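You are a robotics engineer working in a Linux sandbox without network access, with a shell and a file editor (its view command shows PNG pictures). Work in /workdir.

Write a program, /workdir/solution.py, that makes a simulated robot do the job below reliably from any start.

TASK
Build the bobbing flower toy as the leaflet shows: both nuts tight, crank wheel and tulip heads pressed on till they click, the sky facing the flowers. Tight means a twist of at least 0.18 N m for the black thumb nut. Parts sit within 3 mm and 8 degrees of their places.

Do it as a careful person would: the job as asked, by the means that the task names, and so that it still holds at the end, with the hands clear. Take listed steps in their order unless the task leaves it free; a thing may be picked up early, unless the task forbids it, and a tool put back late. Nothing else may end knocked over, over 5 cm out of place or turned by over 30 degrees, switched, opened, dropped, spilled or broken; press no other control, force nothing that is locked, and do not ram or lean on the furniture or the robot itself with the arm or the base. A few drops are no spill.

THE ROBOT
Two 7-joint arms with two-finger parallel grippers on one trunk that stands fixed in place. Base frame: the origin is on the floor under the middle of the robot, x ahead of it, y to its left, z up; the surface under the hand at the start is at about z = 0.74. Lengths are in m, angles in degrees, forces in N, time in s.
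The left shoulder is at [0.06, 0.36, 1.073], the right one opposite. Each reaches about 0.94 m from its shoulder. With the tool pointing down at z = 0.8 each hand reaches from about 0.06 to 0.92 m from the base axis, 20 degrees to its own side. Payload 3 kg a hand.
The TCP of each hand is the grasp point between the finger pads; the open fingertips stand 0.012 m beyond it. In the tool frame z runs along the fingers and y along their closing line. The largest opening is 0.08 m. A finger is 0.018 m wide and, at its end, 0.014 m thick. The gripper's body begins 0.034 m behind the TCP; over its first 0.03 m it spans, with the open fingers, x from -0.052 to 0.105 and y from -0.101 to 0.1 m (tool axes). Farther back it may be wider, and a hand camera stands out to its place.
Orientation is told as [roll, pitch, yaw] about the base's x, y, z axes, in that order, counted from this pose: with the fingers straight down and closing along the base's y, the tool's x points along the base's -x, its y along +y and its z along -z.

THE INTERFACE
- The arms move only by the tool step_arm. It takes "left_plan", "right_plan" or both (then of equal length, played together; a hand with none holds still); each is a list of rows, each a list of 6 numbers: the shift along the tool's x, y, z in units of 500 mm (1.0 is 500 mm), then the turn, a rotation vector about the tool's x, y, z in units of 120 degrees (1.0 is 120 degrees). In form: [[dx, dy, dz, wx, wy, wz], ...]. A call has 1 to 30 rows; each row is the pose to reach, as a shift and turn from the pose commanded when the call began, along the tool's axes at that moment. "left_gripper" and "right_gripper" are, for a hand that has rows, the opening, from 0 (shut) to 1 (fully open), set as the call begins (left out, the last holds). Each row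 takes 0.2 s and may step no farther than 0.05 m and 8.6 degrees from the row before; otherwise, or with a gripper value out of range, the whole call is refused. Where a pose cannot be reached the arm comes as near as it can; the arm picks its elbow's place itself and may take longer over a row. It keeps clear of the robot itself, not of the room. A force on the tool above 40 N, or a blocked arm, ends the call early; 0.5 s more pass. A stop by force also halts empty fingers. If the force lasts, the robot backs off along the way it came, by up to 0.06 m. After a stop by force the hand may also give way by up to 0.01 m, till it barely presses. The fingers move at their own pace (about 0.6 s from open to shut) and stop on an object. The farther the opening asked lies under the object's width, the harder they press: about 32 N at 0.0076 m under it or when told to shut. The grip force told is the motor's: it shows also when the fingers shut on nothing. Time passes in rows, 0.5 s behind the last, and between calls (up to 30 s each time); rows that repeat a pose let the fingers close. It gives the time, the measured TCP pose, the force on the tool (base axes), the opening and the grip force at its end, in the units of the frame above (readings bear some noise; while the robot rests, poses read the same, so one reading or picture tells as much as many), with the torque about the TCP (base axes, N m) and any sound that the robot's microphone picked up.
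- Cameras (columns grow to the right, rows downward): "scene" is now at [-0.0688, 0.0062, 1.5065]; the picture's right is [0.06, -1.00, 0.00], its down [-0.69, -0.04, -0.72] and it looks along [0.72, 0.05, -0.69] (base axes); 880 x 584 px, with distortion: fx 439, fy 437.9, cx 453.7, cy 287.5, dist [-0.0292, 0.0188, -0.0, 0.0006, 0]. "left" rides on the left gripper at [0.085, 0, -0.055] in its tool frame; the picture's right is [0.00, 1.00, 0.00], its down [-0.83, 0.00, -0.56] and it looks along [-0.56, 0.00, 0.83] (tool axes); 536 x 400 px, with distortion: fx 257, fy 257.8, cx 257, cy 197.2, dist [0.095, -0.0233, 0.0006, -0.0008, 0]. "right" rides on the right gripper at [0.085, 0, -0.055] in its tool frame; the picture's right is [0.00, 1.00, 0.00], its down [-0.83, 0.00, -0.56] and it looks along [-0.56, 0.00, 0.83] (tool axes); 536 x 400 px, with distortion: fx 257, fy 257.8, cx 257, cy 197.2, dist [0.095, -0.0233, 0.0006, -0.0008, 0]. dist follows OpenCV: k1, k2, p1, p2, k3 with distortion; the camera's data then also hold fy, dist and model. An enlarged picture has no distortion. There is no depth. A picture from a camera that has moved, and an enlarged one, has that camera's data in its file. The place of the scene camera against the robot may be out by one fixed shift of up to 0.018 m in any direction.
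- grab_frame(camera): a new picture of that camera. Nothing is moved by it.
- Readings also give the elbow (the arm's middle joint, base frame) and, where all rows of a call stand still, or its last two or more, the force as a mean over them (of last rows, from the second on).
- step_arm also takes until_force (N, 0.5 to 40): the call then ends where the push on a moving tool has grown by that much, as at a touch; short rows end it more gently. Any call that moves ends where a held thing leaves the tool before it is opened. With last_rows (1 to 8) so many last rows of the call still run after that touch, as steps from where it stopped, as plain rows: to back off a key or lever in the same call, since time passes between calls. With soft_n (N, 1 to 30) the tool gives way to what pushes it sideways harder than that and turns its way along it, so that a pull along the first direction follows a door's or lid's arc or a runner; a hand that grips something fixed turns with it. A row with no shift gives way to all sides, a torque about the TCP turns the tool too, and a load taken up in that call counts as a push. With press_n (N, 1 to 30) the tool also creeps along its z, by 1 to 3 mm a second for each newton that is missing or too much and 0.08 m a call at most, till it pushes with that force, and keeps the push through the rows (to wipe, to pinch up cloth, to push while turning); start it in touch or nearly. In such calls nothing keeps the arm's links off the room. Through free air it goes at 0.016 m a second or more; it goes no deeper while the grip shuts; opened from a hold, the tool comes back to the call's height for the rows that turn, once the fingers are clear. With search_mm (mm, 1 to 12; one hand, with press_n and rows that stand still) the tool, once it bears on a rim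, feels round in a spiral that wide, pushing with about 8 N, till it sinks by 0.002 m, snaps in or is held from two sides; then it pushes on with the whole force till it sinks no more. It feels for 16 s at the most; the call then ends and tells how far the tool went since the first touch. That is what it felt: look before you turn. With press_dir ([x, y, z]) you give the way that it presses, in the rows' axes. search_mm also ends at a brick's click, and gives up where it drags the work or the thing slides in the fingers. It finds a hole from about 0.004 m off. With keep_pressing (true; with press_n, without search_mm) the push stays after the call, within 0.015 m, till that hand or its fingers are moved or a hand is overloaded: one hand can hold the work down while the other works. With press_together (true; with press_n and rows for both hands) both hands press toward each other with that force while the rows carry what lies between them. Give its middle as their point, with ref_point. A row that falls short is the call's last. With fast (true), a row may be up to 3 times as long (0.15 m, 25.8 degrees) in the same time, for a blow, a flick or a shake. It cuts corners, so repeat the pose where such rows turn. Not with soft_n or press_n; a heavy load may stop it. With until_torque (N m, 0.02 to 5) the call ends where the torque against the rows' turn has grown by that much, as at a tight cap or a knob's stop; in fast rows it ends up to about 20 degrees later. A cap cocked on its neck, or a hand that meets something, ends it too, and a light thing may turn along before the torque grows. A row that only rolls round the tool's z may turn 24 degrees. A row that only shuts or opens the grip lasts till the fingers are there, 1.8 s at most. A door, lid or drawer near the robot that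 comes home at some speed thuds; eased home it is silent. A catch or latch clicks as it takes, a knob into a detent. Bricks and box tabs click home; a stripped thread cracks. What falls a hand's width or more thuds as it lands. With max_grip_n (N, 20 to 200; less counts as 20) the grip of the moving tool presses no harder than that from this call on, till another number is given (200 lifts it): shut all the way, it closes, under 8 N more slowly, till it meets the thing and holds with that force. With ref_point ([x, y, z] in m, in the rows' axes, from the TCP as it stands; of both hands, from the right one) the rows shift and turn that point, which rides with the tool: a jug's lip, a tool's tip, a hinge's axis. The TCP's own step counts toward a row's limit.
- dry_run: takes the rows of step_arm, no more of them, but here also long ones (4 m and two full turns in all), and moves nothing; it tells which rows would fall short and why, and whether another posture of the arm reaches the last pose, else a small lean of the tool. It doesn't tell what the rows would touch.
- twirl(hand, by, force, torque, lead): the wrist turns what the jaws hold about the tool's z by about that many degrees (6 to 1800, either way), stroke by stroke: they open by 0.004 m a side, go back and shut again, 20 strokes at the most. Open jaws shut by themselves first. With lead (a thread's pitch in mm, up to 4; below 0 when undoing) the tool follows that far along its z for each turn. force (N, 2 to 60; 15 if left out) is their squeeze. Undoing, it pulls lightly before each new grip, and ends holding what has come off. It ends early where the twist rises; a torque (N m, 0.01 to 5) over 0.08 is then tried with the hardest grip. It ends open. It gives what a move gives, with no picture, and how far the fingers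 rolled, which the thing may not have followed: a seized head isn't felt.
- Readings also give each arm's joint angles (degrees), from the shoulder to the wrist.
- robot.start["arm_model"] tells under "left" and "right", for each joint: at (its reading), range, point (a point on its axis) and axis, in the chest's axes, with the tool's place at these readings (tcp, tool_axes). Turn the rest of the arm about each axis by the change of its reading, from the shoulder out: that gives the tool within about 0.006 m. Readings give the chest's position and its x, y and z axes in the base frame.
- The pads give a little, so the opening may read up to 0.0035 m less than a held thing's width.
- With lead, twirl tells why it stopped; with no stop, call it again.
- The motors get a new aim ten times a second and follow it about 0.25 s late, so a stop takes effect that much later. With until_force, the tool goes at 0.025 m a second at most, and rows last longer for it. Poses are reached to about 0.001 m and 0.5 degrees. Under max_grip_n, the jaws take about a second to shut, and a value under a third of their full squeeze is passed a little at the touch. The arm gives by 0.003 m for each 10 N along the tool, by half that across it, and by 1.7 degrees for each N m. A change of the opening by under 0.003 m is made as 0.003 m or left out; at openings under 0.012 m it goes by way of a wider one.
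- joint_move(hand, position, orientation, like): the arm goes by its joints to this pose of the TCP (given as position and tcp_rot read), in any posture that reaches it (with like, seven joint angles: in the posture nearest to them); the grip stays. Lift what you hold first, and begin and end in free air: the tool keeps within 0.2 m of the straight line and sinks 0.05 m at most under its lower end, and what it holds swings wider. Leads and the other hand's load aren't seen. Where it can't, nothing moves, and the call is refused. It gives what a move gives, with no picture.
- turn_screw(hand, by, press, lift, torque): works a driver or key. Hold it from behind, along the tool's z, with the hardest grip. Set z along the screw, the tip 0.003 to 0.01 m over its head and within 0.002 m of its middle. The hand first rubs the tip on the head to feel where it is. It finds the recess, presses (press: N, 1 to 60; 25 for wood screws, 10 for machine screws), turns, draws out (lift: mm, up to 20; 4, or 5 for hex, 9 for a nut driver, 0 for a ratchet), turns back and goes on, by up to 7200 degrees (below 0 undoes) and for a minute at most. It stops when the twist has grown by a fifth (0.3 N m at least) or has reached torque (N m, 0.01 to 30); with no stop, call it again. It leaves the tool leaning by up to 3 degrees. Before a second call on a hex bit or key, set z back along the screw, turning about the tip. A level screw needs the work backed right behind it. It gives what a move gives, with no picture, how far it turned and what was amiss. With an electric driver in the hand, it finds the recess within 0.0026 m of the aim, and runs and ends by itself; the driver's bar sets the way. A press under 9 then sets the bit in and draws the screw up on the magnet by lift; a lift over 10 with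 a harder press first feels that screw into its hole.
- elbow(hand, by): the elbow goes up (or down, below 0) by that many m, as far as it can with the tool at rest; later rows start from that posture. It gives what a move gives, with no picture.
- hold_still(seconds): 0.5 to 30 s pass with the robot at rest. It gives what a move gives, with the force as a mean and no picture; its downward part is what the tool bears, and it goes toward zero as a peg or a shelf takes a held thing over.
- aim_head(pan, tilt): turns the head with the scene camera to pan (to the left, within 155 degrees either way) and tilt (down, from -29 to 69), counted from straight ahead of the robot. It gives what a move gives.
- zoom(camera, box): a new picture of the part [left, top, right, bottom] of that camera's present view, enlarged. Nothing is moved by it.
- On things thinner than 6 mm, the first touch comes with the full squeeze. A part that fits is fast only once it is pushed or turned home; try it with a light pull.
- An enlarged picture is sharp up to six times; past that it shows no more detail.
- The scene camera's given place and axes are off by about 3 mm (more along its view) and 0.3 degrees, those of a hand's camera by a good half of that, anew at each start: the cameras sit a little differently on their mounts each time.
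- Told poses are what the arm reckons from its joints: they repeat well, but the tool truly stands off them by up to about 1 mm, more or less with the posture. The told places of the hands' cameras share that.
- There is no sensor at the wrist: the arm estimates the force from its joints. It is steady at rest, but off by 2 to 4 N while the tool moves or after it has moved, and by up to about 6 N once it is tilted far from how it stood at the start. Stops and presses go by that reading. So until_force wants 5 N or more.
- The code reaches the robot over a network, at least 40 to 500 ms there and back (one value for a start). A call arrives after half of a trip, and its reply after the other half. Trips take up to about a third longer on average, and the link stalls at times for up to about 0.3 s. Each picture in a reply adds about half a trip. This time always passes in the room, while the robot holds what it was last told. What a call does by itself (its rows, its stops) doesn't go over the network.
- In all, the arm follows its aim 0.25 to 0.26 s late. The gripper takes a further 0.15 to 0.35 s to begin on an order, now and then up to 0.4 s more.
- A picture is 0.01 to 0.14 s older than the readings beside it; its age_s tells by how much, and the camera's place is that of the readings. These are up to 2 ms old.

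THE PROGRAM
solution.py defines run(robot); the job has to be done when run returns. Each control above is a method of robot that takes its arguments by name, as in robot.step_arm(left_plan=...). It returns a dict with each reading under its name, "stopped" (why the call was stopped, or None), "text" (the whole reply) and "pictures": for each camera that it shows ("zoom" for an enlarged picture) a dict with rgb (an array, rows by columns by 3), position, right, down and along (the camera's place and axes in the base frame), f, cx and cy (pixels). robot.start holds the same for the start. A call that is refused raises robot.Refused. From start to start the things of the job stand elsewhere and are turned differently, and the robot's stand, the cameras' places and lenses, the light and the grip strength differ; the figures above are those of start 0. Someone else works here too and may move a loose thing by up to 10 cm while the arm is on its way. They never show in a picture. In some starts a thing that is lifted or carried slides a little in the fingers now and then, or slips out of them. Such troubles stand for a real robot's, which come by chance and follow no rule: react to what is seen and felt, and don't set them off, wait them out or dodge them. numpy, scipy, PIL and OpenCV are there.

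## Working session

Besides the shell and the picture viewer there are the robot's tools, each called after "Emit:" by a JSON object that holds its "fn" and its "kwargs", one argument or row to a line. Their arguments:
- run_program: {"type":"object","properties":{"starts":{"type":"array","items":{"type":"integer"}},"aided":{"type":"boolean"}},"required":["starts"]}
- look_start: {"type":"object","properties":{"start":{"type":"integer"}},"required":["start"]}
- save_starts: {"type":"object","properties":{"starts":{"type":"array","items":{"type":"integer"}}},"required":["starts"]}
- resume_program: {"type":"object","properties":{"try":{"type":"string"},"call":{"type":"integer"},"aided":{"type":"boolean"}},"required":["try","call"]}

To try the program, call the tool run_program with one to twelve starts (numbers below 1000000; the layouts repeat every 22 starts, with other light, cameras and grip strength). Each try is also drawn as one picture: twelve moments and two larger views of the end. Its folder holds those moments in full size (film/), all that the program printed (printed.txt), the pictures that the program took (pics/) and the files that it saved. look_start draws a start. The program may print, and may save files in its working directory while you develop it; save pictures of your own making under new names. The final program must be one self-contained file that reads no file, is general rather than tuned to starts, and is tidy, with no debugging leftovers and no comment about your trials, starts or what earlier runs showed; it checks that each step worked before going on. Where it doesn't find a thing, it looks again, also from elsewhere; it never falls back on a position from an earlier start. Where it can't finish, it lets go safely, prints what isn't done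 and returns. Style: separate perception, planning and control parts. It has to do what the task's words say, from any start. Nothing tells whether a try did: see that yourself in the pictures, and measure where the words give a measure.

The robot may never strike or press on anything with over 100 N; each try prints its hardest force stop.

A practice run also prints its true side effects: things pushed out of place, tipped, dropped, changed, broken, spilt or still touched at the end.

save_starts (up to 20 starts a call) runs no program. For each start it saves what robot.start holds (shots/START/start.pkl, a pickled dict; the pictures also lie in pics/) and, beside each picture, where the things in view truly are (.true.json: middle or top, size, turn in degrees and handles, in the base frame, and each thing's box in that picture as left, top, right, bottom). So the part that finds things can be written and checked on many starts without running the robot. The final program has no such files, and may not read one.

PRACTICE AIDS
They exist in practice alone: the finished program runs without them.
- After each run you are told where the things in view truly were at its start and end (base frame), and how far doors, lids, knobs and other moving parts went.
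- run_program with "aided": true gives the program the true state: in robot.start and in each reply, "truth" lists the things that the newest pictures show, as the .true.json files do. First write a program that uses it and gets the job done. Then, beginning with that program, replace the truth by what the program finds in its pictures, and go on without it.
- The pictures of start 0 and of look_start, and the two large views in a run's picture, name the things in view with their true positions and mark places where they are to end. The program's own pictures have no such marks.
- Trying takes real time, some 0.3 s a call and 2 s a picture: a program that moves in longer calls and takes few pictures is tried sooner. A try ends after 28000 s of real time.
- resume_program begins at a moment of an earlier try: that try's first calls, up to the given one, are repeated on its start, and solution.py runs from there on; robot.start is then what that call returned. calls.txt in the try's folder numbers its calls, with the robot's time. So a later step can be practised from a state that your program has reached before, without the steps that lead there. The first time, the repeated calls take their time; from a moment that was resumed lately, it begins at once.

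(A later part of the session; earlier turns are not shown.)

```bash
cd /workdir; cat src/70_job.py | head -420
```

```text
# ======================================================================================================
# The job
# ======================================================================================================

PARKED = {"left": tool_pose((0.40, 0.55, 1.0), -25), "right": tool_pose((0.40, -0.55, 1.0), 25)}
WAITING = {"left": tool_pose((0.62, 0.42, 0.97), -25), "right": tool_pose((0.62, -0.42, 0.97), 25)}
PARKED_JOINTS = [-22, -25, -8, 152, -4, 53, -51]
HOVER = 0.005


def ball(centre, radius):
    return centre + radius * np.vstack([np.eye(3), -np.eye(3)])


def corners_of(things, margin=0.008):
    return np.vstack([ball(corner, margin) for thing in things for corner in apply(thing.pose, thing.shape.corners)])


class Handler:
    """Finds things, takes them, carries them and puts them down.

    upset:     something has gone wrong, and the hands and the table have yet to be seen to.
    misplaced: the toy may stand where the next part can't be put in.
    failures:  for each failed attempt at this step, the tool poses that it led to."""

    def __init__(self, robot):
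        self.rig, self.world = Rig(robot), World()
        self.arms, self.upset, self.misplaced, self.aims, self.failures = self.rig.arms, False, False, [], []

    # ---- Getting about

    def space(self, arm=None, without=()):
        loads = [each.load for each in self.arms.values() if each is arm]
        other_arm = [arm_cloud(arm.other.side, arm.other.pose)] if arm else []
        return Space(self.world.clouds([*without, *loads]) + other_arm, sum(self.failures[1:], []))

    def travel(self, arm, goal, opening=None, tolerance=0.012):
        """Takes a hand to a pose by a clear way."""
        around = self.space(arm), arm.opening if opening is None else opening, arm.load
        stretches = route(arm.side, arm.pose, goal, *around)
        if stretches is None and around[0].hand_gap(arm.side, arm.pose, *around[1:]) < 0.02:
            arm.line(way_out(arm.side, arm.pose, around[0], arm.opening, arm.load), 0.005, until_force=12)
            stretches = route(arm.side, arm.pose, goal, *around)
        if stretches is None:
            raise Mishap(f"there is no clear way for the {arm.side} hand")
        poses = [T for stretch in stretches for T in stretch + stretch[-1:]]
        arm.run(poses + poses[-1:] * 2, opening)
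        if norm(at(arm.pose) - at(goal)) > tolerance:
            raise Mishap(f"the {arm.side} hand fell short of its goal")

    def park(self, *arms):
        """Takes hands out of the way, and brings their elbows up again, as these wander from move to move.

        A hand with a load stays over the table."""
        for arm in arms:
            place = WAITING[arm.side] if arm.load else PARKED[arm.side]
            if norm(at(arm.pose) - at(place)) > 0.02:
                self.travel(arm, place, None if arm.load else WIDE_OPEN, 0.15)
            for _ in range(0 if arm.load else 3):
                if abs(arm.joints - PARKED_JOINTS).max() > 25 and not arm.unwind(PARKED[arm.side], PARKED_JOINTS):
                    arm.raise_elbow()

    def recover(self):
        """Backs the hands out of wherever they were working, and looks at everything anew."""
        for arm in sorted(self.arms.values(), key=lambda arm: arm.load is None):
            if arm.engaged and arm.load:
                station = arm.engaged.station
                if arm.line(shift(station.way * station.length) @ arm.pose, 0.004, until_force=15):
                    arm.engaged = None
            if arm.engaged:
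                self.withdraw(arm)
            if arm.load:
                arm.raise_elbow()
        self.survey()
        self.upset = False
        for arm in self.arms.values():
            if arm.load and arm.load.doubts > 2 and arm.load.kind.steady:
                self.lay_down(arm)

    # ---- Looking

    def overview(self):
        (x, y), (dx, dy) = WORK_AREA
        return self.rig.look("scene", np.vstack([grid((x - dx, x + dx), (y - dy, y + dy), [TABLE]), (x + dx, y, TABLE + 0.25)]))

    def calibrate_hand(self, arm):
        """Finds how a hand's camera sits, from its own fingers seen against the table."""
        for x, y in ((0.52, 0.33), (0.48, 0.25), (0.56, 0.4)):
            T = tool_pose((x, y * np.sign(SHOULDERS[arm.side][1]), 1.02), lean=-12)
            arm.run(glide(arm.side, arm.pose, T, 0.04) + [T] * 4, WIDE_OPEN)
            view = self.rig.look(arm.side, apply(arm.pose, grid((-0.02, 0.02), (-0.06, 0.06), [0])))
            error = mount_error(view, arm.fingers)
            if error is not None:
                self.rig.sensors[arm.side].error = error @ arm.pose[:3, :3]
                arm.run(glide(arm.side, arm.pose, PARKED[arm.side], 0.04))
                return
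        raise Mishap(f"the {arm.side} camera doesn't show its fingers")

    def calibrate_head(self):
        """Finds how the head's camera sits, from the toy's base as a hand's camera sees it."""
        base, arm = self.world.base, self.arms["right"]
        if not find(self.world, base, [self.overview()]):
            raise Mishap("the base isn't in sight")
        head = self.rig.look("scene", corners_of([base], 0.02), 0.015)
        rough, views = base.pose, []
        for yaw in (0, 70):
            T = shift(base.middle[0], base.middle[1], 1.0) @ turn(Z, yaw) @ shift(-0.14, 0, 0) @ DOWN
            self.travel(arm, within_reach(arm.side, T))
            views.append(self.rig.look(arm.side, corners_of([base], 0.03)))
        self.park(arm)
        if not track(self.world, base, views, spread=(10, 10, 1, 0.2, 0.2, 10)):
            raise Mishap("the base isn't in sight")
        self.rig.sensors["scene"].error += at(base.pose) - at(rough)
        head.origin = head.origin + at(base.pose) - at(rough)
        fixed = Guess(base.shape, base.pose, base.pose, np.zeros(6))
        fit([fixed], [head])
        self.rig.sensors["scene"].error += fixed.camera_shifts["scene"]

    def survey(self):
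        """Brings the place of everything on the table up to date, as the head sees it."""
        self.park(*[arm for arm in self.arms.values() if not arm.load])
        world, views = self.world, [self.overview()]

        def astray(root):
            in_view = len(Outline(views[0], root.shape, root.pose, world.placed([root]) + views[0].hands).points) >= 25
            return in_view and not track(world, root, views)

        missing = [thing for thing in world.things if thing.parent is None and (not thing.known or astray(thing))]
        for root in missing:
            if root.kind.holds:
                root.forget()
        for root in missing:
            find(world, root, views)

    def look_about(self, area):
        """Pictures of an area from above and from several sides, the hands' first."""
        (x, y), half = area
        points, views = grid((x - half[0], x + half[0]), (y - half[1], y + half[1]), (TABLE, TABLE + 0.1)), []
        for side, yaw, dip in (("right", 65, 52), ("right", 140, 68), ("left", -65, 52), ("left", -140, 68)):
            arm = self.arms[side]
            T = within_reach(side, looking(np.array([x, y, TABLE + 0.02]), yaw, dip, 0.42))
            if not arm.other.load and route(side, arm.pose, T, self.space(arm), WIDE_OPEN):
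                self.park(arm.other)
                self.travel(arm, T, WIDE_OPEN, 0.05)
                views.append(self.rig.look(side, points, 0.001))
        self.park(*self.arms.values())
        return views + [self.rig.look("scene", points, 0.002)]

    def locate(self, root, likely=()):
        """Makes sure of a thing that is lost or hasn't been found: searches the table piece by piece from near by."""
        if root.known and not root.lost:
            return
        likely = [*likely, root.pose] if root.known else likely
        hints = [np.clip(point[:2], (0.6, -0.48), (0.85, 0.48)) for point in (root.middle if root.known else None, root.last_seen)
                 if point is not None]
        spots = grid((0.63, 0.83), (-0.12, 0.12, -0.36, 0.36))
        root.forget()
        searched, best = [], None
        for spot in hints + sorted(spots, key=lambda spot: norm(spot - hints[-1]) if hints else 0):
            if all(norm(spot - other) > 0.06 for other in searched):
                searched.append(spot)
                area = (spot, (0.14, 0.14))
                near = [T for T in likely if norm(at(T)[:2] - spot) < 0.15]
                best = better(best, search_anyhow(self.world, root, self.look_about(area), area, near), 0)
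                if trusted(best) and best.support > 0.72 - 0.03 * len(searched):
                    break
        if not settle_fallen(self.world, root, best):
            raise Mishap(f"the {root.kind.name} can't be found")

    def sight(self, thing, arm):
        """Corrects a standing thing's pose with a hand's camera."""
        world, root = self.world, thing.root
        views = [self.rig.look(arm.side, corners_of([thing], 0.012 if thing is root else 0.025))]
        stem = next((part for part in world.moving_parts() if part.kind in STEMS and thing.rides_on(part)), None)
        if stem:
            track_stem(world, stem, views)
        elif not track(world, root, views) and not (arm.engaged and thing is not root):
            if root.kind.holds:
                root.forget()
            raise Mishap(f"the {root.kind.name} isn't where it was")
        if thing not in (root, stem):
            guess = refit(world, thing, views, SEATED if root is world.base else (1, 1, 0.3, 2, 2, 2))
            if not trusted(guess):
                thing.forget()
                raise Mishap(f"the {thing.kind.name} isn't where it was")
            thing.pose = guess.pose

    def sight_load(self, arm):
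        thing = arm.load
        if not track_held(self.world, thing, arm.pose, [self.rig.look(arm.side, corners_of([thing], 0.015))]):
            raise Mishap(f"the {thing.kind.name} can't be made out in the fingers")

    def eyes_on(self, arm, scope, things):
        """The cameras to watch a hand's work with: its own, and the head's or the other hand's, brought to the side."""
        helper, first = arm.other, self.rig.camera(arm.side).origin
        shapes = [(thing.shape, thing.pose) for thing in things]
        others = self.world.placed(things) + arm.links
        by_head = 0.6 * view_worth(self.rig.camera("scene").origin, scope, first, shapes, others + helper.links)
        if not helper.engaged:
            for worth, T in lookouts(helper.side, scope, first, shapes, others, self.space(helper))[:3]:
                if worth > max(by_head, 0.1) and route(helper.side, helper.pose, T, self.space(helper), WIDE_OPEN):
                    self.aims.append(T)
                    self.travel(helper, T, WIDE_OPEN, np.inf)
                    return [arm.side, helper.side]
        return [arm.side, "scene"] if by_head > 0.1 else [arm.side]

    # ---- Taking and letting go

    def plan(self, thing, goals):
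        """The first carry of a chain that brings a thing to one of the goals, by the usual grasps if it can; or None."""
        kind, space = thing.kind, self.space(without=[thing])
        holding = thing.parent.holding if isinstance(thing.parent, Arm) else None
        for usual, direct in itertools.product((True, False), repeat=2):
            rests = kind.rests[:kind.steady if usual or not kind.steady else None]
            layers = [[first_station(thing, space)], *([] if direct else [resting_places(kind, rests, space)]), goals]
            chain = plan_carries(kind, grasps(kind.holds) if usual else all_grasps(kind), layers, space, holding)
            if chain:
                return chain[0]
        return None

    def reach_for(self, thing, grip):
        """Brings the open fingers round a thing."""
        arm, believed, self.aims = self.arms[grip.side], thing.pose, [grip.tool]

        def tool():
            return thing.kind.like(thing.pose, believed) @ inverse(believed) @ grip.tool

        if not arm.other.engaged:
            self.park(arm.other)
        if abs(arm.joints[2]) > 45:
            self.park(arm)
        self.travel(arm, shift(grip.back) @ grip.tool, grip.opening)
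        self.sight(thing, arm)
        if norm(at(tool()) - at(grip.tool)) > 0.015:
            raise Mishap(f"the {thing.kind.name} has been moved")
        arm.line(shift(grip.back * 0.8) @ tool(), settle=False)
        arm.engaged = grip
        arrived = arm.line(tool(), until_force=8)
        self.sight(thing, arm)
        if not arrived or norm(at(tool()) - at(arm.pose)) > 0.005:
            raise Mishap(f"the fingers didn't get round the {thing.kind.name}")
        if norm(at(tool()) - at(arm.pose)) > 0.001:
            arm.line(tool(), 0.002, until_force=8)
        return arm

    def pinch(self, thing, grip):
        arm = self.reach_for(thing, grip)
        if not arm.grip(grip.width):
            raise Mishap(f"the fingers didn't close on the {thing.kind.name}")
        return arm

    def take(self, thing, grip):
        arm = self.pinch(thing, grip)
        thing.attach(arm, grip.station.pose if thing.kind is SKY else None)
        arm.load, arm.load_width = thing, arm.opening
        arm.line(shift(grip.station.way * grip.station.length) @ arm.pose, 0.006, settle=False)
        arm.engaged = None

    def withdraw(self, arm, parent=None):
        """Opens the fingers and backs away."""
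        grip, arm.engaged = arm.engaged, None
        if arm.load:
            arm.load.attach(parent)
            arm.load = None
        arm.set_opening(grip.opening)
        arm.line(shift(grip.back) @ arm.pose, 0.008)

    def carry(self, grip):
        """Carries the load till it hangs in front of its station. False if it has slid in the fingers on the way."""
        arm, station, self.aims = self.arms[grip.side], grip.station, [grip.tool]
        self.travel(arm, standoff(grip, arm.load, self.space(arm)))
        self.sight_load(arm)
        if self.has_slid(arm.load, grip):
            return False
        arm.engaged = grip
        if not arm.line(shift(station.way * station.length) @ self.tool_for(arm.load, station.pose), until_force=8):
            raise Mishap(f"the {arm.side} hand met something on its way")
        return True

    def tool_for(self, thing, pose):
        """The tool pose that puts a held thing at that pose or at the nearest of its twins."""
        return thing.kind.like(pose, thing.pose) @ inverse(thing.local)

    def has_slid(self, thing, grip):
        change = inverse(grip.tool) @ self.tool_for(thing, grip.station.pose)
        return norm(at(change)) > 0.005 or norm(turn_vector(change)) > (13 if thing.kind is LEAF else 7)

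    def bring(self, thing, goals):
        """Fetches a thing, by way of the table where one carry won't do, till it hangs in front of one of the goals."""
        for _ in range(8):
            carry = self.plan(thing, goals)
            if carry is None:
                self.misplaced = True
                self.rescue(thing)
                raise Mishap(f"no hand can bring the {thing.kind.name} to its place as things stand")
            pick, place = carry
            if pick:
                self.take(thing, pick)
            if self.carry(place):
                if place.station in goals:
                    return thing.parent
                self.put_down(thing.parent)
        raise Mishap(f"the {thing.kind.name} doesn't get to its place")

    def put_down(self, arm):
        thing, pose = arm.load, arm.engaged.station.pose
        arm.line(shift(0, 0, -0.002) @ self.tool_for(thing, pose), 0.0015, until_force=6)
        thing.pose = thing.kind.like(pose, thing.pose)
        self.withdraw(arm)

    # ---- Holding and sliding what stands on the table

    def grips_on(self, root, holds, goal, arm=None):
        """How a hand can hold a thing that stands by itself, where it is and at a goal."""
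        whole = Kind(root.kind.name, self.world.group_shape(root), [])
        hands = [arm.side] if arm else [side for side in HANDS if not self.arms[side].load]
        space = self.space(arm, self.world.group(root))
        chain = holds and plan_carries(whole, grasps(holds), [[Station(root.pose)], [Station(goal)]], space, hands=hands)
        if not chain:
            raise Mishap(f"no hand can get hold of the {root.kind.name}")
        return chain[0]

    def slide(self, root, goal, holds, least=0.03):
        """Moves a thing along the table with all that rides on it, unless it stands there nearly; tells whether it has."""
        start = root.pose
        if norm(apply(goal, root.shape.corners) - apply(start, root.shape.corners)) < least:
            return False
        grip, last = self.grips_on(root, holds, goal)
        arm = self.pinch(root, grip)
        start, held = root.pose, inverse(root.pose) @ arm.pose
        count = 1 + int(max(norm(at(goal) - at(start)) / 0.004, norm(turn_vector(inverse(start) @ goal)) / 1.5))
        arm.run([between(start, goal, min(k / count, 1)) @ held for k in range(1, count + 3)])
        root.pose, arm.engaged = goal, last
        self.withdraw(arm)
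        self.sight(root, arm)
        return True

    # ---- Dealing with parts that have fallen or slid

    def lay_down(self, arm):
        """Gets rid of a load on a free spot of the table, by touch. It will have to be found again."""
        thing, space = arm.load, self.space(without=[arm.load])
        chain = plan_carries(thing.kind, NO_GRASPS, [[Station(thing.pose)], lowering_places(thing, space)], space, arm.holding)
        if not chain:
            raise Mishap(f"the {thing.kind.name} can't be laid down")
        grip = chain[0][1]
        self.travel(arm, shift(0, 0, 0.05) @ grip.tool)
        arm.engaged = grip
        arm.line(shift(0, 0, -0.002) @ grip.tool, 0.003, until_force=6)
        self.withdraw(arm)
        thing.forget()

    def give_room(self, thing):
        """Slides the toy away from a part that lies close beside it, or round if the part lies on it; tells whether it has."""
        world, base = self.world, self.world.base
        space, toy = self.space(without=[thing, *world.group(base)]), world.group_shape(base, [thing]).cloud
        if thing.stray:
            return self.slide(base, presenting(thing, base.pose, toy, space), handholds(world, base))
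        close = room_around(base.shape, base.pose, apply(thing.pose, thing.shape.cloud)[:, :2]) < 0.06
        return close and self.slide(base, away_from(thing, base.pose, space), handholds(world, base))

    def rake(self, thing):
        """Pushes a part to a handier place with shut fingers."""
        push = raking(thing, self.space(without=[thing]))
        if not push:
            raise Mishap(f"no hand gets at the {thing.kind.name}")
        side, first, last = push
        arm, self.aims = self.arms[side], [first]
        self.park(arm.other)
        arm.set_opening(0)
        self.travel(arm, shift(0, 0, 0.035) @ first)
        if arm.line(first, 0.003, until_force=8):
            thing.pose = last @ inverse(first) @ thing.pose
            arm.line(last, 0.004, until_force=12)
        arm.line(shift(0, 0, 0.035) @ arm.pose, 0.006)
        self.travel(arm, PARKED[side], tolerance=0.15)
        arm.set_opening(WIDE_OPEN)

    def rescue(self, thing):
        """Gets a part that is out of its rack to lie in the open."""
        for _ in range(0 if thing.parent in self.world.racks else 4):
            if not isinstance(thing.parent, Arm):
                self.locate(thing)
                grip, held = rescuing_grip(thing, self.space(without=[thing])) or (None, None)
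                if grip:
                    self.take(thing, grip)
                    thing.attach(thing.parent, thing.parent.pose @ held)
            if isinstance(thing.parent, Arm):
                self.lay_down(thing.parent)
                return
            if not self.give_room(thing):
                self.rake(thing)
            thing.forget()


class Seat:
    """A part's place: its pose on its host, the way out of it and how deep the part goes in (mm).

    mouth:  where the two first meet, in the part's frame.
    spin:   if the part may be turned anyhow about its x axis, the step in which that is tried.
    sinks:  how much farther the part may go in by itself.
    bites:  how far out the part stands when it begins to need screwing or pressing.
    drops:  from how high the part may be let fall where the hand can't take it all the way.
    pause:  how far in front of the seat the part waits to be measured.
    watch:  how far above the mouth, and how far around, the cameras watch it."""

    def __init__(self, host, local, depth, mouth=((0, 0, 0),), way=Z, spin=360, square=False, sinks=0, bites=0, drops=(0,),
                 pause=8, watch=(0, 48)):
        self.host, self.local, self.local_way, self.spin, self.square = host, local, way, spin, square
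        self.depth, self.mouth, self.sinks, self.bites, self.drops, self.pause, self.watch = (
            np.array(size) * MM for size in (depth, mouth, sinks, bites, drops, pause, watch))

    @property
    def pose(self):
        return self.host.pose @ self.local

    @property
    def way(self):
```

```bash
cd /workdir; sed -n 420,700p src/70_job.py; cat src/80_steps.py
```

```text
    def way(self):
        return self.pose[:3, :3] @ self.local_way

    @property
    def entrance(self):
        return apply(self.pose, self.mouth) + self.way * self.depth

    @property
    def scope(self):
        return self.entrance.mean(axis=0) + self.way * self.watch[0], self.watch[1]

    def stations(self):
        return [Station(shift(self.way * drop) @ self.pose @ T, self.way, self.depth - drop + self.pause,
                        drop / self.depth * 2, self.square, drop) for T in spins(X, self.spin) for drop in self.drops]

    def nearest(self, thing):
        """The seated pose that comes nearest to how the thing stands."""
        pose = thing.kind.like(self.pose, thing.pose)
        return pose @ turn(X, heading((pose[:3, :3].T @ thing.pose[:3, 1])[1:]) * (self.spin < 360))

    def misfit(self, thing):
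        """How far the thing stands out of the seat, beside it (m) and askew (degrees); leaves are turned later."""
        seated = self.nearest(thing)
        off = thing.middle - apply(seated, thing.shape.middle)
        out = off @ self.way
        askew = turn_vector(inverse(seated) @ thing.pose)[:2 if thing.kind is LEAF else 3]
        return max(out, min(0, out + self.sinks)), norm(off - out * self.way), norm(askew)

    def holds(self, thing):
        out, beside, askew = self.misfit(thing)
        return out < 0.003 and beside < 0.004 and askew < 7


class Builder(Handler):
    """Puts the toy together."""

    def measure(self, arm, thing, seat, eyes):
        """Measures a held thing and its seat together, with two cameras or, if the second is no help, with the hand's own."""
        (centre, radius), fingers = seat.scope, ball(at(arm.pose), 0.015)
        points = np.vstack([*[ball(point, 0.03) for point in seat.entrance], ball(centre, radius - 0.018), fingers])
        views = [self.rig.look(name, points, 0.0003 if name == arm.side else 0.0025) for name in eyes]
        if not any(track_at_seat(self.world, thing, arm.pose, seat.host, seat.entrance.mean(axis=0), views[:count])
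                   for count in range(len(views), 0, -1)):
            raise Mishap(f"the {thing.kind.name} can't be made out at its place")

    def line_up(self, arm, thing, seat, eyes):
        """Brings a held thing just in front of its seat. Gives the tool pose at which it will be home."""
        for _ in range(3):
            self.measure(arm, thing, seat, eyes)
            if self.has_slid(thing, arm.engaged):
                raise Mishap(f"the {thing.kind.name} has slid in the fingers")
            home = seat.nearest(thing) @ inverse(thing.local)
            hover = shift(seat.way * (seat.depth + HOVER)) @ home
            change = inverse(arm.pose) @ hover
            aside = norm(np.cross(at(hover) - at(arm.pose), seat.way))
            arm.line(hover, 0.004, until_force=8)
            if aside < 0.0035 and norm(turn_vector(change)) < 3:
                break
        return home

    def insert(self, arm, thing, seat, home):
        """Puts a held thing into its seat, as far as the hand can go; on a rim, the hand feels for the hole."""
        short = arm.engaged.station.short + seat.bites

        def lacking():
            return (at(arm.pose) - at(home)) @ seat.way - short

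        clicks = self.rig.clicks
        arm.line(shift(seat.way * (short - 0.001)) @ home, 0.0015, until_force=7)
        if lacking() > 0.003 and arm.engaged.station.short < 0.008:
            arm.press(-seat.way, 9, search_mm=3)
        if lacking() > 0.003 and self.rig.clicks == clicks:
            raise Mishap(f"the {thing.kind.name} doesn't go in")

    def release(self, arm, seat):
        """From here on the load counts as a part of the toy, so the hand won't draw it out again."""
        if arm.load:
            arm.load.attach(seat.host)
            arm.load = None

    def click_on(self, arm, thing, seat, clicks):
        """Presses a part on, no harder than it takes to hear one click more than so many."""
        for force in (12, 17, 22, 26, 30, 30):
            if self.rig.clicks == clicks:
                arm.press(-seat.way, force, rows=8)
        arm.press(-seat.way, 1, rows=8)
        self.release(arm, seat)
        if self.rig.clicks == clicks:
            raise Mishap(f"the {thing.kind.name} doesn't click")

    def screw(self, arm, nut, seat):
        """Runs a nut down and tightens it; a weak grip may slip before the firmer twist is reached."""
        self.release(arm, seat)
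        if not any(arm.twirl(1200, 15, 0.12) for _ in range(4)):
            raise Mishap("the nut doesn't run down")
        nut.pose = seat.nearest(nut)
        if not any(arm.twirl(120, 60, torque) for torque in (0.27, 0.27, 0.27, 0.21)):
            raise Mishap("the nut doesn't get tight")

    def steady(self, arm):
        """Holds the toy by its deck."""
        base = self.world.base
        self.pinch(base, self.grips_on(base, handholds(self.world, base), base.pose, arm)[0])

    def check(self, thing, seat, eyes):
        """Looks whether a thing that was let go sits in its seat."""
        world = self.world
        stems = [part for part in world.moving_parts() if part.kind in STEMS]
        views = [self.rig.look(name, corners_of([thing, *stems], 0.02), 0.0015) for name in eyes]
        track(world, world.base, views, [thing], TOY_PLAY, 0.015)
        for stem in stems:
            track_stem(world, stem, views)
        if seat.bites and thing.kind is not NUT:
            return
        spun = spins(Z, 15)[:3] if thing.kind is NUT else spins(X, 360 if seat.spin == 360 else 30)
        poses = [shift(seat.way * out) @ thing.pose @ T for T in spun for out in (0, 0.006)]
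        believed = thing.pose
        if not track_seated(world, thing, poses, views):
            thing.forget()
            raise Mishap(f"the {thing.kind.name} isn't in its place")
        if not seat.holds(thing):
            raise Mishap(f"the {thing.kind.name} doesn't sit right")
        thing.pose = believed if thing in stems else seat.nearest(thing)

    def regrip(self, thing, seat):
        """Takes hold again of a part that is on the toy but not yet fast."""
        here = Station(thing.pose, seat.way, 0.003, square=seat.square)
        chain = plan_carries(thing.kind, grasps(thing.kind.holds), [[here], [here]], self.space(without=[thing]))
        if not chain:
            raise Mishap(f"no hand can get hold of the {thing.kind.name}")
        return self.pinch(thing, chain[0][0])

    def install(self, thing, seat):
        """Puts a part in its seat, going on from wherever an earlier attempt has left it."""
        self.locate(thing.root, [seat.pose])
        out, beside, askew = seat.misfit(thing)
        begun = not isinstance(thing.parent, Arm) and out < seat.bites + 0.0025 and beside < 0.003 and askew < 7
        if begun:
            thing.attach(seat.host)
            if not seat.bites:
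                return
        clicks = self.rig.clicks
        arm = self.regrip(thing, seat) if begun else self.bring(thing, seat.stations())
        eyes = self.eyes_on(arm, seat.scope, [thing, seat.host])
        home = None if begun else self.line_up(arm, thing, seat, eyes)
        if thing.kind is CRANK:
            self.steady(arm.other)
        if not begun:
            self.insert(arm, thing, seat, home)
        if thing.kind is NUT:
            self.screw(arm, thing, seat)
        elif seat.bites:
            self.click_on(arm, thing, seat, clicks)
        self.withdraw(arm, seat.host)
        if arm.other.engaged:
            self.withdraw(arm.other)
        thing.pose = seat.nearest(thing)
        self.check(thing, seat, eyes)
        self.park(arm.other)

    def straighten(self, leaf):
        """Turns a flower by its head till its leaves stand along the toy again; pressing the heads on spins them."""
        world, stem = self.world, leaf.parent
        for _ in range(3):
            self.park(*self.arms.values())
            views = [self.rig.look("scene", corners_of([stem], 0.04), 0.002)]
            if not (track_stem(world, stem, views) and track_leaf(world, leaf, views)):
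                raise Mishap("the leaves can't be made out")
            askew = heading((inverse(world.base.pose) @ LEAF.like(leaf.pose, world.base.pose))[:3, 0])
            if abs(askew) < 4:
                return
            height = at(next(part for part in world.group(stem) if part.kind in TULIPS).local)[2] / MM + 17
            self.slide(stem, stem.pose @ turn(Z, -askew), axial_holds(34, {height: 0}, [T[:3, 1] for T in spins(Z, 15)[:12]]), 0)

    def make_room(self, thing, seat):
        """Slides the toy and the racks to where the hands can reach what comes next."""
        world = self.world
        base, (cradle, _, sky_rack, _) = world.base, world.racks

        def slide(root, chooser, *arguments):
            self.slide(root, chooser(*arguments, self.space(without=world.group(root))), handholds(world, root))

        finishing = thing.kind in (TOADSTOOL, FENCE, SKY)
        if thing.kind is NUT:
            slide(cradle, giving_way, cradle, cradle.home)
        if thing.kind is NUT or (thing.kind is WALL and len(world.group(base)) > 1) or (self.misplaced and not finishing):
            slide(base, building_site, base.pose)
        if thing.kind is FENCE and thing.parent is sky_rack:
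            slide(sky_rack, swung_in, sky_rack, base.pose, world.group_shape(base).cloud)
        if finishing and thing.known and thing.root is not base and not isinstance(thing.parent, Arm):
            slide(base, finishing_site, "right" if thing.kind is TOADSTOOL else "left", thing.kind, first_station(thing, self.space()).pose,
                  seat.local, base.pose, world.group_shape(base).cloud)
        self.misplaced = False

    def prepare(self):
        """Calibrates the cameras and finds the things on the table."""
        for arm in self.arms.values():
            self.calibrate_hand(arm)
        self.calibrate_head()
        self.survey()
        for rack in self.world.racks:
            self.locate(rack)

    def persist(self, tries, step, *arguments):
        """Tries a step till it has worked, and tells whether it has."""
        for _ in range(tries):
            try:
                if self.upset:
                    self.recover()
                step(*arguments)
                return True
            except Mishap as mishap:
                print(f"Trouble: {mishap}.")
                self.failures.append(self.aims)
                self.upset, self.aims = True, []
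                for arm in self.arms.values():
                    if arm.load:
                        arm.load.doubts += 1
        return False

    def add(self, thing, seat):
        """Does one step of the leaflet, and tells whether it is done."""
        self.failures = []
        for _ in range(12):
            if not self.persist(2, lambda: self.locate(thing.root, [seat.pose])):
                return False
            self.persist(2, self.make_room, thing, seat)
            if self.persist(1, self.install, thing, seat):
                return True
        return False

    def put_away(self):
        """Lays down what the hands still hold, and takes them clear."""
        for arm in self.arms.values():
            if arm.load:
                self.lay_down(arm)
        self.park(*self.arms.values())

    def build(self):
        """Builds the toy, and tells which parts aren't in place."""
        left = list(leaflet_steps(self.world))
        going = self.persist(3, self.prepare)
        while going and left:
            thing, seat = left[0]
            if thing.kind is TOADSTOOL:
                for leaf in self.world.of_kind(LEAF):
                    self.persist(3, self.straighten, leaf)
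            going = self.add(thing, seat)
            left = left[going:]
        self.persist(3, self.put_away)
        return [thing.kind.name for thing, _ in left]


def handholds(world, root):
    """Where the toy or a rack can be pinched, as it now stands, to slide it or to steady it."""
    riders = [thing for thing in world.group(root, [root]) if not thing.stray]
    if root is world.base and world.of_kind(DECK)[0] in riders:
        return [((x, 0, z), Y, 55.7, abs(x) / 200) for x in (-118, -105, -60, 0, 60, 105, 118) for z in (98, 102)]
    if root is world.base:
        walls = [wall.local[0, 3] / MM for wall in riders if wall.kind is WALL]
        return ([((x, 0, z), Y, 55.2, (z - 60) / 33) for x in walls for z in (60, 70, 80)]
                or [((*stud, z), T[:3, 1], 6, z / 100) for stud in STUDS for z in (90, 100) for T in spins(Z, 30)[:6]])
    cradle, wall_rack, sky_rack, stem_rack = world.racks
    if root is cradle:
        return [((x, -12, 34), X, 10, 0) for x in (-82, 82)]
    if root is sky_rack:
        return [(apply(fence.local, point * MM) / MM, *rest) for fence in riders if fence.kind is FENCE
                for point, *rest in (picket_hold(-1, slant, 31) for slant in (27, 33))]
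    return [((x, 0, 26), Y, 49.6, abs(x) / 100) for x in (-80, -46, 0, 46, 80) if root is stem_rack]


def leaflet_steps(world):
    """The parts in the leaflet's order, each with its seat. In the toy's frame x runs to the right and y away."""
    base = world.base
    (camshaft,), (deck,), (crank,), (toadstool,), (fence,), (sky,) = map(
        world.of_kind, (CAMSHAFT, DECK, CRANK, TOADSTOOL, FENCE, SKY))
    stems, tulips = ([world.of_kind(kind)[0] for kind in kinds] for kinds in (STEMS, TULIPS))
    for wall, x in zip(world.of_kind(WALL), (-115, 115)):
        yield wall, Seat(base, at_mm(x, 0, 6), 14, [(0, -20, 0), (0, 20, 0)])
    yield camshaft, Seat(base, at_mm(0, 0, 60), 38, [(-115, 0, -5), (115, 0, -5)], spin=15)
    yield deck, Seat(base, at_mm(0, 0, 92), 25, [(*stud, 0) for stud in STUDS])
    for nut, stud in zip(world.of_kind(NUT), STUDS):
        yield nut, Seat(base, at_mm(*stud, 104), 13, square=True, bites=6.3)
    yield crank, Seat(base, at_mm(125, 0, 60), 15.5, way=X, spin=45, bites=3)
    for k in (2, 0, 1):
        yield stems[k], Seat(base, at_mm(52 * (k - 1), 0, 81), 37, sinks=12)
    for k, leaf in zip((2, 0, 1), world.of_kind(LEAF)):
        yield leaf, Seat(stems[k], at_mm(0, 0, STEM_LENGTHS[k] - 44), 44, drops=(0, 10, 20, 28))
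    for k in (2, 0, 1):
        yield tulips[k], Seat(stems[k], at_mm(0, 0, STEM_LENGTHS[k] - 11), 11, bites=5.5)
    yield toadstool, Seat(base, at_mm(-85, -48, 6), 14, drops=(0, 5), pause=20)
    yield fence, Seat(base, at_mm(30, -50, 6), 14, [(-30, 0, 0), (30, 0, 0)], drops=(0, 5))
    yield sky, Seat(base, SKY_SLOT, 14, [(-45, 0, 0), (45, 0, 0)], drops=(0, 5), pause=30, watch=(100, 140))


def run(robot):
    undone = Builder(robot).build()
    print(f"Not done: {', '.join(undone)}." if undone else "The toy is built.")
```

```bash
cd /workdir; cat src/35_world.py
```

```text
class World:
    """Where everything is believed to be."""

    def __init__(self):
        self.base, self.leaflet = Thing(BASE), Thing(LEAFLET)
        self.racks = [Thing(kind) for kind, _ in RACKS]
        racked = [Thing(kind, T, rack) for rack, (_, contents) in zip(self.racks, RACKS) for kind, T in contents]
        self.things = [self.base, self.leaflet, *self.racks, *racked, *[Thing(kind) for kind in LOOSE]]

    def of_kind(self, kind):
        return [thing for thing in self.things if thing.kind is kind]

    def placed(self, without=()):
        return [(thing.shape, thing.pose) for thing in self.things if thing.known and thing not in without]

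    def clouds(self, without=()):
        return [apply(T, shape.cloud) for shape, T in self.placed(without)]

    def group(self, root, without=()):
        """A thing with all that rides on it."""
        return [thing for thing in self.things if thing.rides_on(root) and thing not in without]

    def moving_parts(self):
        return [thing for thing in self.group(self.base) if thing.kind in MOVING and not thing.stray]

    def group_shape(self, root, without=()):
        def within(thing):
            return np.eye(4) if thing is root else within(thing.parent) @ thing.local

        group = self.group(root, without)
        return joined([(thing.shape, within(thing)) for thing in group]) if len(group) > 1 else root.shape


# How far a pose may be off, in mm along and degrees about a frame's axes.
FLAT = (10, 10, 0.6, 0.2, 0.2, 10)
FREE = (12, 12, 8, 15, 15, 15)
SEATED = (2, 2, 3, 3, 3, 3)
HELD = (0.8, 0.8, 0.8, 1, 1.5, 1.5)
SLIPPED = (3, 1, 3, 1.5, 6, 1.5)
TOY_PLAY = (3, 3, 0.7, 0.2, 0.2, 1)

WORK_AREA = ((0.78, 0.0), (0.28, 0.5))


def trusted(guess):
    return guess is not None and guess.support > 0.5 and guess.points >= 20


def convincing(guess):
    return trusted(guess) and guess.support > 0.8


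def better(guess, other, margin):
    """The other guess if it is borne out better by that margin, or else the first."""
    return other if trusted(other) and (not trusted(guess) or other.support > guess.support + margin) else guess


def best_fit(guesses, views, known, reach, test=lambda guess, known: True):
    for guess in guesses:
        fit([guess], views, known, reach)
    return max((guess for guess in guesses if test(guess, known)), key=lambda guess: guess.support, default=None)


def possible(guess, known):
    """Whether a guess keeps out of the table and of the known things; a slot or a shadow may look like a dark part."""
    points = apply(guess.pose, guess.shape.cloud[::1 + len(guess.shape.cloud) // 300])
    inside = points[:, 2] < TABLE - 0.002
    for shape, T in known:
        local = apply(inverse(T), points)[:, None]
        inside |= ((local > shape.boxes[:, 0] + 0.002) & (local < shape.boxes[:, 1] - 0.002)).all(axis=2).any(axis=1)
    return inside.mean() < 0.2


def search(shape, rests, views, area, known, spread=FLAT, yaws=None):
    """The best guess of a shape that rests in one of the given ways in an area: (centre, half its extent)."""
    (centre, half), guesses = area, []
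    step = float(np.clip(shape.radius / 8, 0.003, 0.005))
    step_turn = float(np.clip(np.degrees(2 * step / shape.radius), 3, 15))
    offsets = grid(steps(-half[0], half[0], step), steps(-half[1], half[1], step), [0])
    poses = [shift(centre[0], centre[1], 0) @ turn(Z, yaw) @ T for T, period in rests
             for yaw in (np.arange(0, period, step_turn) if yaws is None else steps(*yaws, step_turn))]
    for score, T in scan(views[0], shape, poses, offsets, step, known):
        if score > 0.1 and (not guesses or score > 0.7 * guesses[0][0]):
            guess = Guess(shape, T, shift(apply(T, shape.middle)), spread)
            fit([guess], views, known, 1.5 * step)
            middle = apply(guess.pose, shape.middle)
            if possible(guess, known) and all(other is not shape or norm(apply(B, other.middle) - middle) > 0.012
                                              for other, B in known):
                guesses.append((score, guess))
    return max(guesses, key=lambda found: found[0] + found[1].support, default=(0, None))[1]


def settle(root, guess):
    """Takes a guess for a thing's pose if it can be trusted, and tells whether it can."""
    if trusted(guess):
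        root.pose = guess.pose
        root.home = guess.pose if root.home is None else root.home
    return trusted(guess)


def find(world, root, views):
    """Looks for a thing that stands on the table; first as a kit is laid out, then in any way."""
    shape, known = world.group_shape(root, world.moving_parts()), world.placed(world.group(root))
    facing = (-135, -45) if root.shape.radius > 0.09 else None
    guess = search(shape, root.kind.rests[:1], views, WORK_AREA, known, FLAT, facing)
    if not trusted(guess) or guess.support < 0.65:
        guess = better(guess, search(shape, root.kind.rests, views, WORK_AREA, known, FREE if root.kind.holds else FLAT), 0.1)
    return settle(root, guess)


def attitudes(kind, step):
    """All the ways in which a part can be turned, about so many degrees apart."""
    axes = [turn(Z, yaw) @ turn(Y, tilt) for tilt in steps(0, 180, step)
            for yaw in steps(0, 360, step / max(np.sin(np.radians(tilt)), step / 360))[1:]]
    return [T @ turn(Z, spin) for T in axes for spin in steps(0, 360 / len(kind.twins), 360 if kind.is_round else step)[1:]
            ] or axes


def search_fallen(world, thing, views, area):
    """The best guess of a part that may lie anyhow, also on or against other things, found by its brightest paint."""
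    shape, known, (centre, half) = thing.shape, world.placed([thing]), area
    amounts = np.bincount(shape.paint, shape.areas, PLAIN + 1)
    paint = (amounts * [1e-3 if paint in (WOOD, WHITE) else paint != PLAIN for paint in range(PLAIN + 1)]).argmax()
    heart = np.average(shape.centre, axis=0, weights=shape.areas * (shape.paint == paint))
    points = grid(*[steps(c - h, c + h, 0.005) for c, h in zip(centre, half)], steps(TABLE + 0.004, TABLE + 0.16, 0.005))
    if world.leaflet.known:
        points = points[apply(inverse(world.leaflet.pose @ turn(X, -30)), points)[:, 1] < -0.012]
    blur = float(np.clip(shape.radius / 9, 0.002, 0.008))
    turns, best = attitudes(thing.kind, 9 if thing.kind in STEMS else 18), None
    level = [turn(Z, yaw) @ shift(-at(T)) @ T for T, period in thing.kind.rests for yaw in range(0, period, 10)]
    for spot in itertools.islice(patches(views, paint, points, known, 1.3 * shape.radius), 3):
        guesses = []
        for view in sorted(views, key=lambda view: -paint_map(view, paint, known, 4)[
                tuple(np.clip(view.project(spot)[0], 0, view.size - 1).astype(int)[::-1])])[:2]:
            offsets = grid(*[steps(-4 * blur, 4 * blur, blur)] * 2) @ view.axes[:2]
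            for choice, keep in ((level, 2), (turns, 4)):
                poses = [shift(spot) @ T @ shift(-heart) for T in choice]
                guesses += [Guess(shape, T, shift(spot), FREE) for _, T in scan(view, shape, poses, offsets, blur, known, keep)]
        best = better(best, best_fit(guesses, views, known, 2.5 * blur, possible), 0)
        if convincing(best):
            break
    return best


def search_anyhow(world, root, views, area, likely):
    """The best guess of a thing in views from several sides: at likely poses, lying anyhow or resting on the table."""
    shape, known = world.group_shape(root, world.moving_parts()), world.placed(world.group(root))
    spread = FREE if root.kind.holds else FLAT
    guess = best_fit([Guess(shape, T, shift(apply(T, shape.middle)), spread) for T in likely], views, known, 0.005)
    if not convincing(guess) and root.kind.holds and len(views) > 1:
        guess = better(guess, search_fallen(world, root, views, area), 0)
    for k, view in enumerate(views[:2]):
        if not convincing(guess):
            guess = better(guess, search(shape, root.kind.rests, [view, *views[:k], *views[k + 1:]], area, known, spread), 0)
    return guess


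def settle_fallen(world, root, guess):
    """The same for a thing that may have come to lie on the toy."""
    if settle(root, guess):
        root.pose, root.lost = shift(0, 0, max(-root.bottom, 0)) @ root.pose, False
        if root.kind.holds and root.bottom > 0.01 and room_around(BASE.shape, world.base.pose, root.middle[None, :2]) < 0.003:
            root.attach(world.base)
            root.stray = True
    return trusted(guess)


def track(world, root, views, without=(), spread=FLAT, far=None):
    """Corrects the pose of a thing that stands by itself from near views; False if it isn't about there."""
    without = [*without, *world.moving_parts()]
    if not root.kind.holds:
        root.pose = shift(*at(root.pose)[:2], TABLE) @ turn(Z, heading(root.pose[:3, 0]))
    shape, known = world.group_shape(root, without), world.placed(world.group(root, without))
    frame = shift(apply(root.pose, shape.middle))
    guess = Guess(shape, root.pose, frame, spread)
    fit([guess], views, known, 0.004)
    if not convincing(guess):
        far = far or 0.02 + 0.35 * root.shape.radius
        span = min(np.degrees(far / shape.radius), 90)
        other = search(shape, [(shift(-frame[0, 3], -frame[1, 3], 0) @ root.pose, 0)], views, (at(frame), (far, far)),
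                       known, spread, (-span, span))
        guess = better(guess, other, 0.08 if convincing(other) else 0.2)
    return settle(root, guess)


def refit(world, thing, views, spread, frame=None, reach=0.003):
    """A guess of one thing's pose, made from where it is believed to be."""
    guess = Guess(thing.shape, thing.pose, shift(thing.middle) if frame is None else frame, spread)
    fit([guess], views, world.placed([thing]), reach)
    return guess


def track_stem(world, stem, views):
    """Corrects how high a stem stands on its cam and how it leans in its bush."""
    shape, known = world.group_shape(stem), world.placed(world.group(stem))
    bush = stem.parent.pose @ shift(np.round(stem.local[0, 3] / 0.052) * 0.052, 0, 0.105)
    lowest_pose = stem.kind.like(bush @ at_mm(0, 0, -35), stem.pose)
    guesses = [Guess(shape, shift(0, 0, rise) @ lowest_pose, bush, (1.5, 1.5, 2, 1.5, 1.5, 0)) for rise in (0.003, 0.009)]
    best = best_fit(guesses, views, known, 0.007)
    if trusted(best):
        stem.pose = best.pose
    return trusted(best)


def track_leaf(world, leaf, views):
    """Corrects how a leaf pair is turned on its stem."""
    guesses = [Guess(leaf.shape, leaf.pose @ T, leaf.pose, (1.5, 1.5, 2, 1, 1, 15)) for T in spins(Z, 30)[:6]]
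    best = best_fit(guesses, views, world.placed([leaf]), 0.004)
    if trusted(best):
        leaf.local = leaf.local @ turn(Z, heading((inverse(leaf.pose) @ best.pose)[:3, 0]))
    return trusted(best)


def fit_with_host(world, thing, guess, host, centre, views, reach):
    """Fits a guess of a part together with its host, so that the cameras' errors cancel. Gives the host's guess."""
    apart, play = (world.moving_parts(), (2, 2, 0.7, 0.2, 0.2, 0.7)) if host is world.base else ([], (2, 2, 2, 1, 1, 0))
    other = Guess(world.group_shape(host, [thing, *apart]), host.pose, shift(centre), play)
    fit([guess, other], views, world.placed([thing, *world.group(host, apart)]), reach)
    return other


def track_at_seat(world, thing, tool, host, centre, views):
    """Measures a held thing and the host that it is to go onto together."""
    if not track_held(world, thing, tool, views):
        return False
    if host is world.base:
        track(world, host, views, spread=TOY_PLAY, far=0.015)
    else:
        track_stem(world, host, views)
    part = Guess(thing.shape, thing.pose, tool, HELD)
    place = fit_with_host(world, thing, part, host, centre, views, 0.0015)
    if trusted(place):
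        thing.pose, host.pose = part.pose, place.pose
    return trusted(place)


def track_seated(world, thing, poses, views):
    """Finds a thing on its host, at or near one of these poses."""
    def guess_at(T):
        return Guess(thing.shape, T, shift(apply(T, thing.shape.middle)), SEATED)

    guess = guess_at(best_fit([guess_at(T) for T in poses], views, world.placed(world.group(thing)), 0.004).pose)
    host = fit_with_host(world, thing, guess, thing.parent, thing.middle, views, 0.003)
    if trusted(guess):
        thing.local = inverse(host.pose) @ guess.pose
    return trusted(guess)


def track_held(world, thing, tool, views):
    """Corrects how a thing lies in the fingers, between which it may have slid or swung, and sets the views by it."""
    thing.local = thing.settled
    guess = unmoved = refit(world, thing, views, HELD, tool)
    if guess.support < 0.8:
        guess = better(guess, refit(world, thing, views, SLIPPED, tool, 0.005), 0.1)
    if guess.support < 0.7:
        known, step = world.placed([thing]), min(np.degrees(0.004 / thing.shape.radius), 5)
        poses = [tool @ turn(Y, angle) @ thing.local for angle in steps(-45, 45, step)]
        slides = (0.04 + 0.15 * thing.shape.radius) * steps(-1, 1, 0.04)
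        offsets = grid(slides, [0], slides) @ tool[:3, :3].T
        poses = [T for view in views for _, T in scan(view, thing.shape, poses, offsets, 0.002, known, 3)] + poses[::4]
        others = [Guess(thing.shape, T, tool, SLIPPED) for T in poses]
        guess = better(guess, best_fit(others, views, known, 0.003), 0.15)
    if trusted(guess):
        thing.pose = guess.pose
        thing.settled = thing.settled if guess is unmoved else thing.local
        for view in views:
            view.origin, view.slack = view.origin + guess.camera_shifts[view.name], min(view.slack, 0.001)
    return trusted(guess)


def mount_error(view, fingers):
    """How far a hand's camera sits from its told place, judged by its own fingers."""
    view.hands, view.slack = [], 0.004
    guesses = [Guess(shape, T, T, np.zeros(6)) for shape, T in fingers]
    fit(guesses, [view], reach=0.006)
    return guesses[0].camera_shifts[view.name] if all(trusted(guess) for guess in guesses) else None
```

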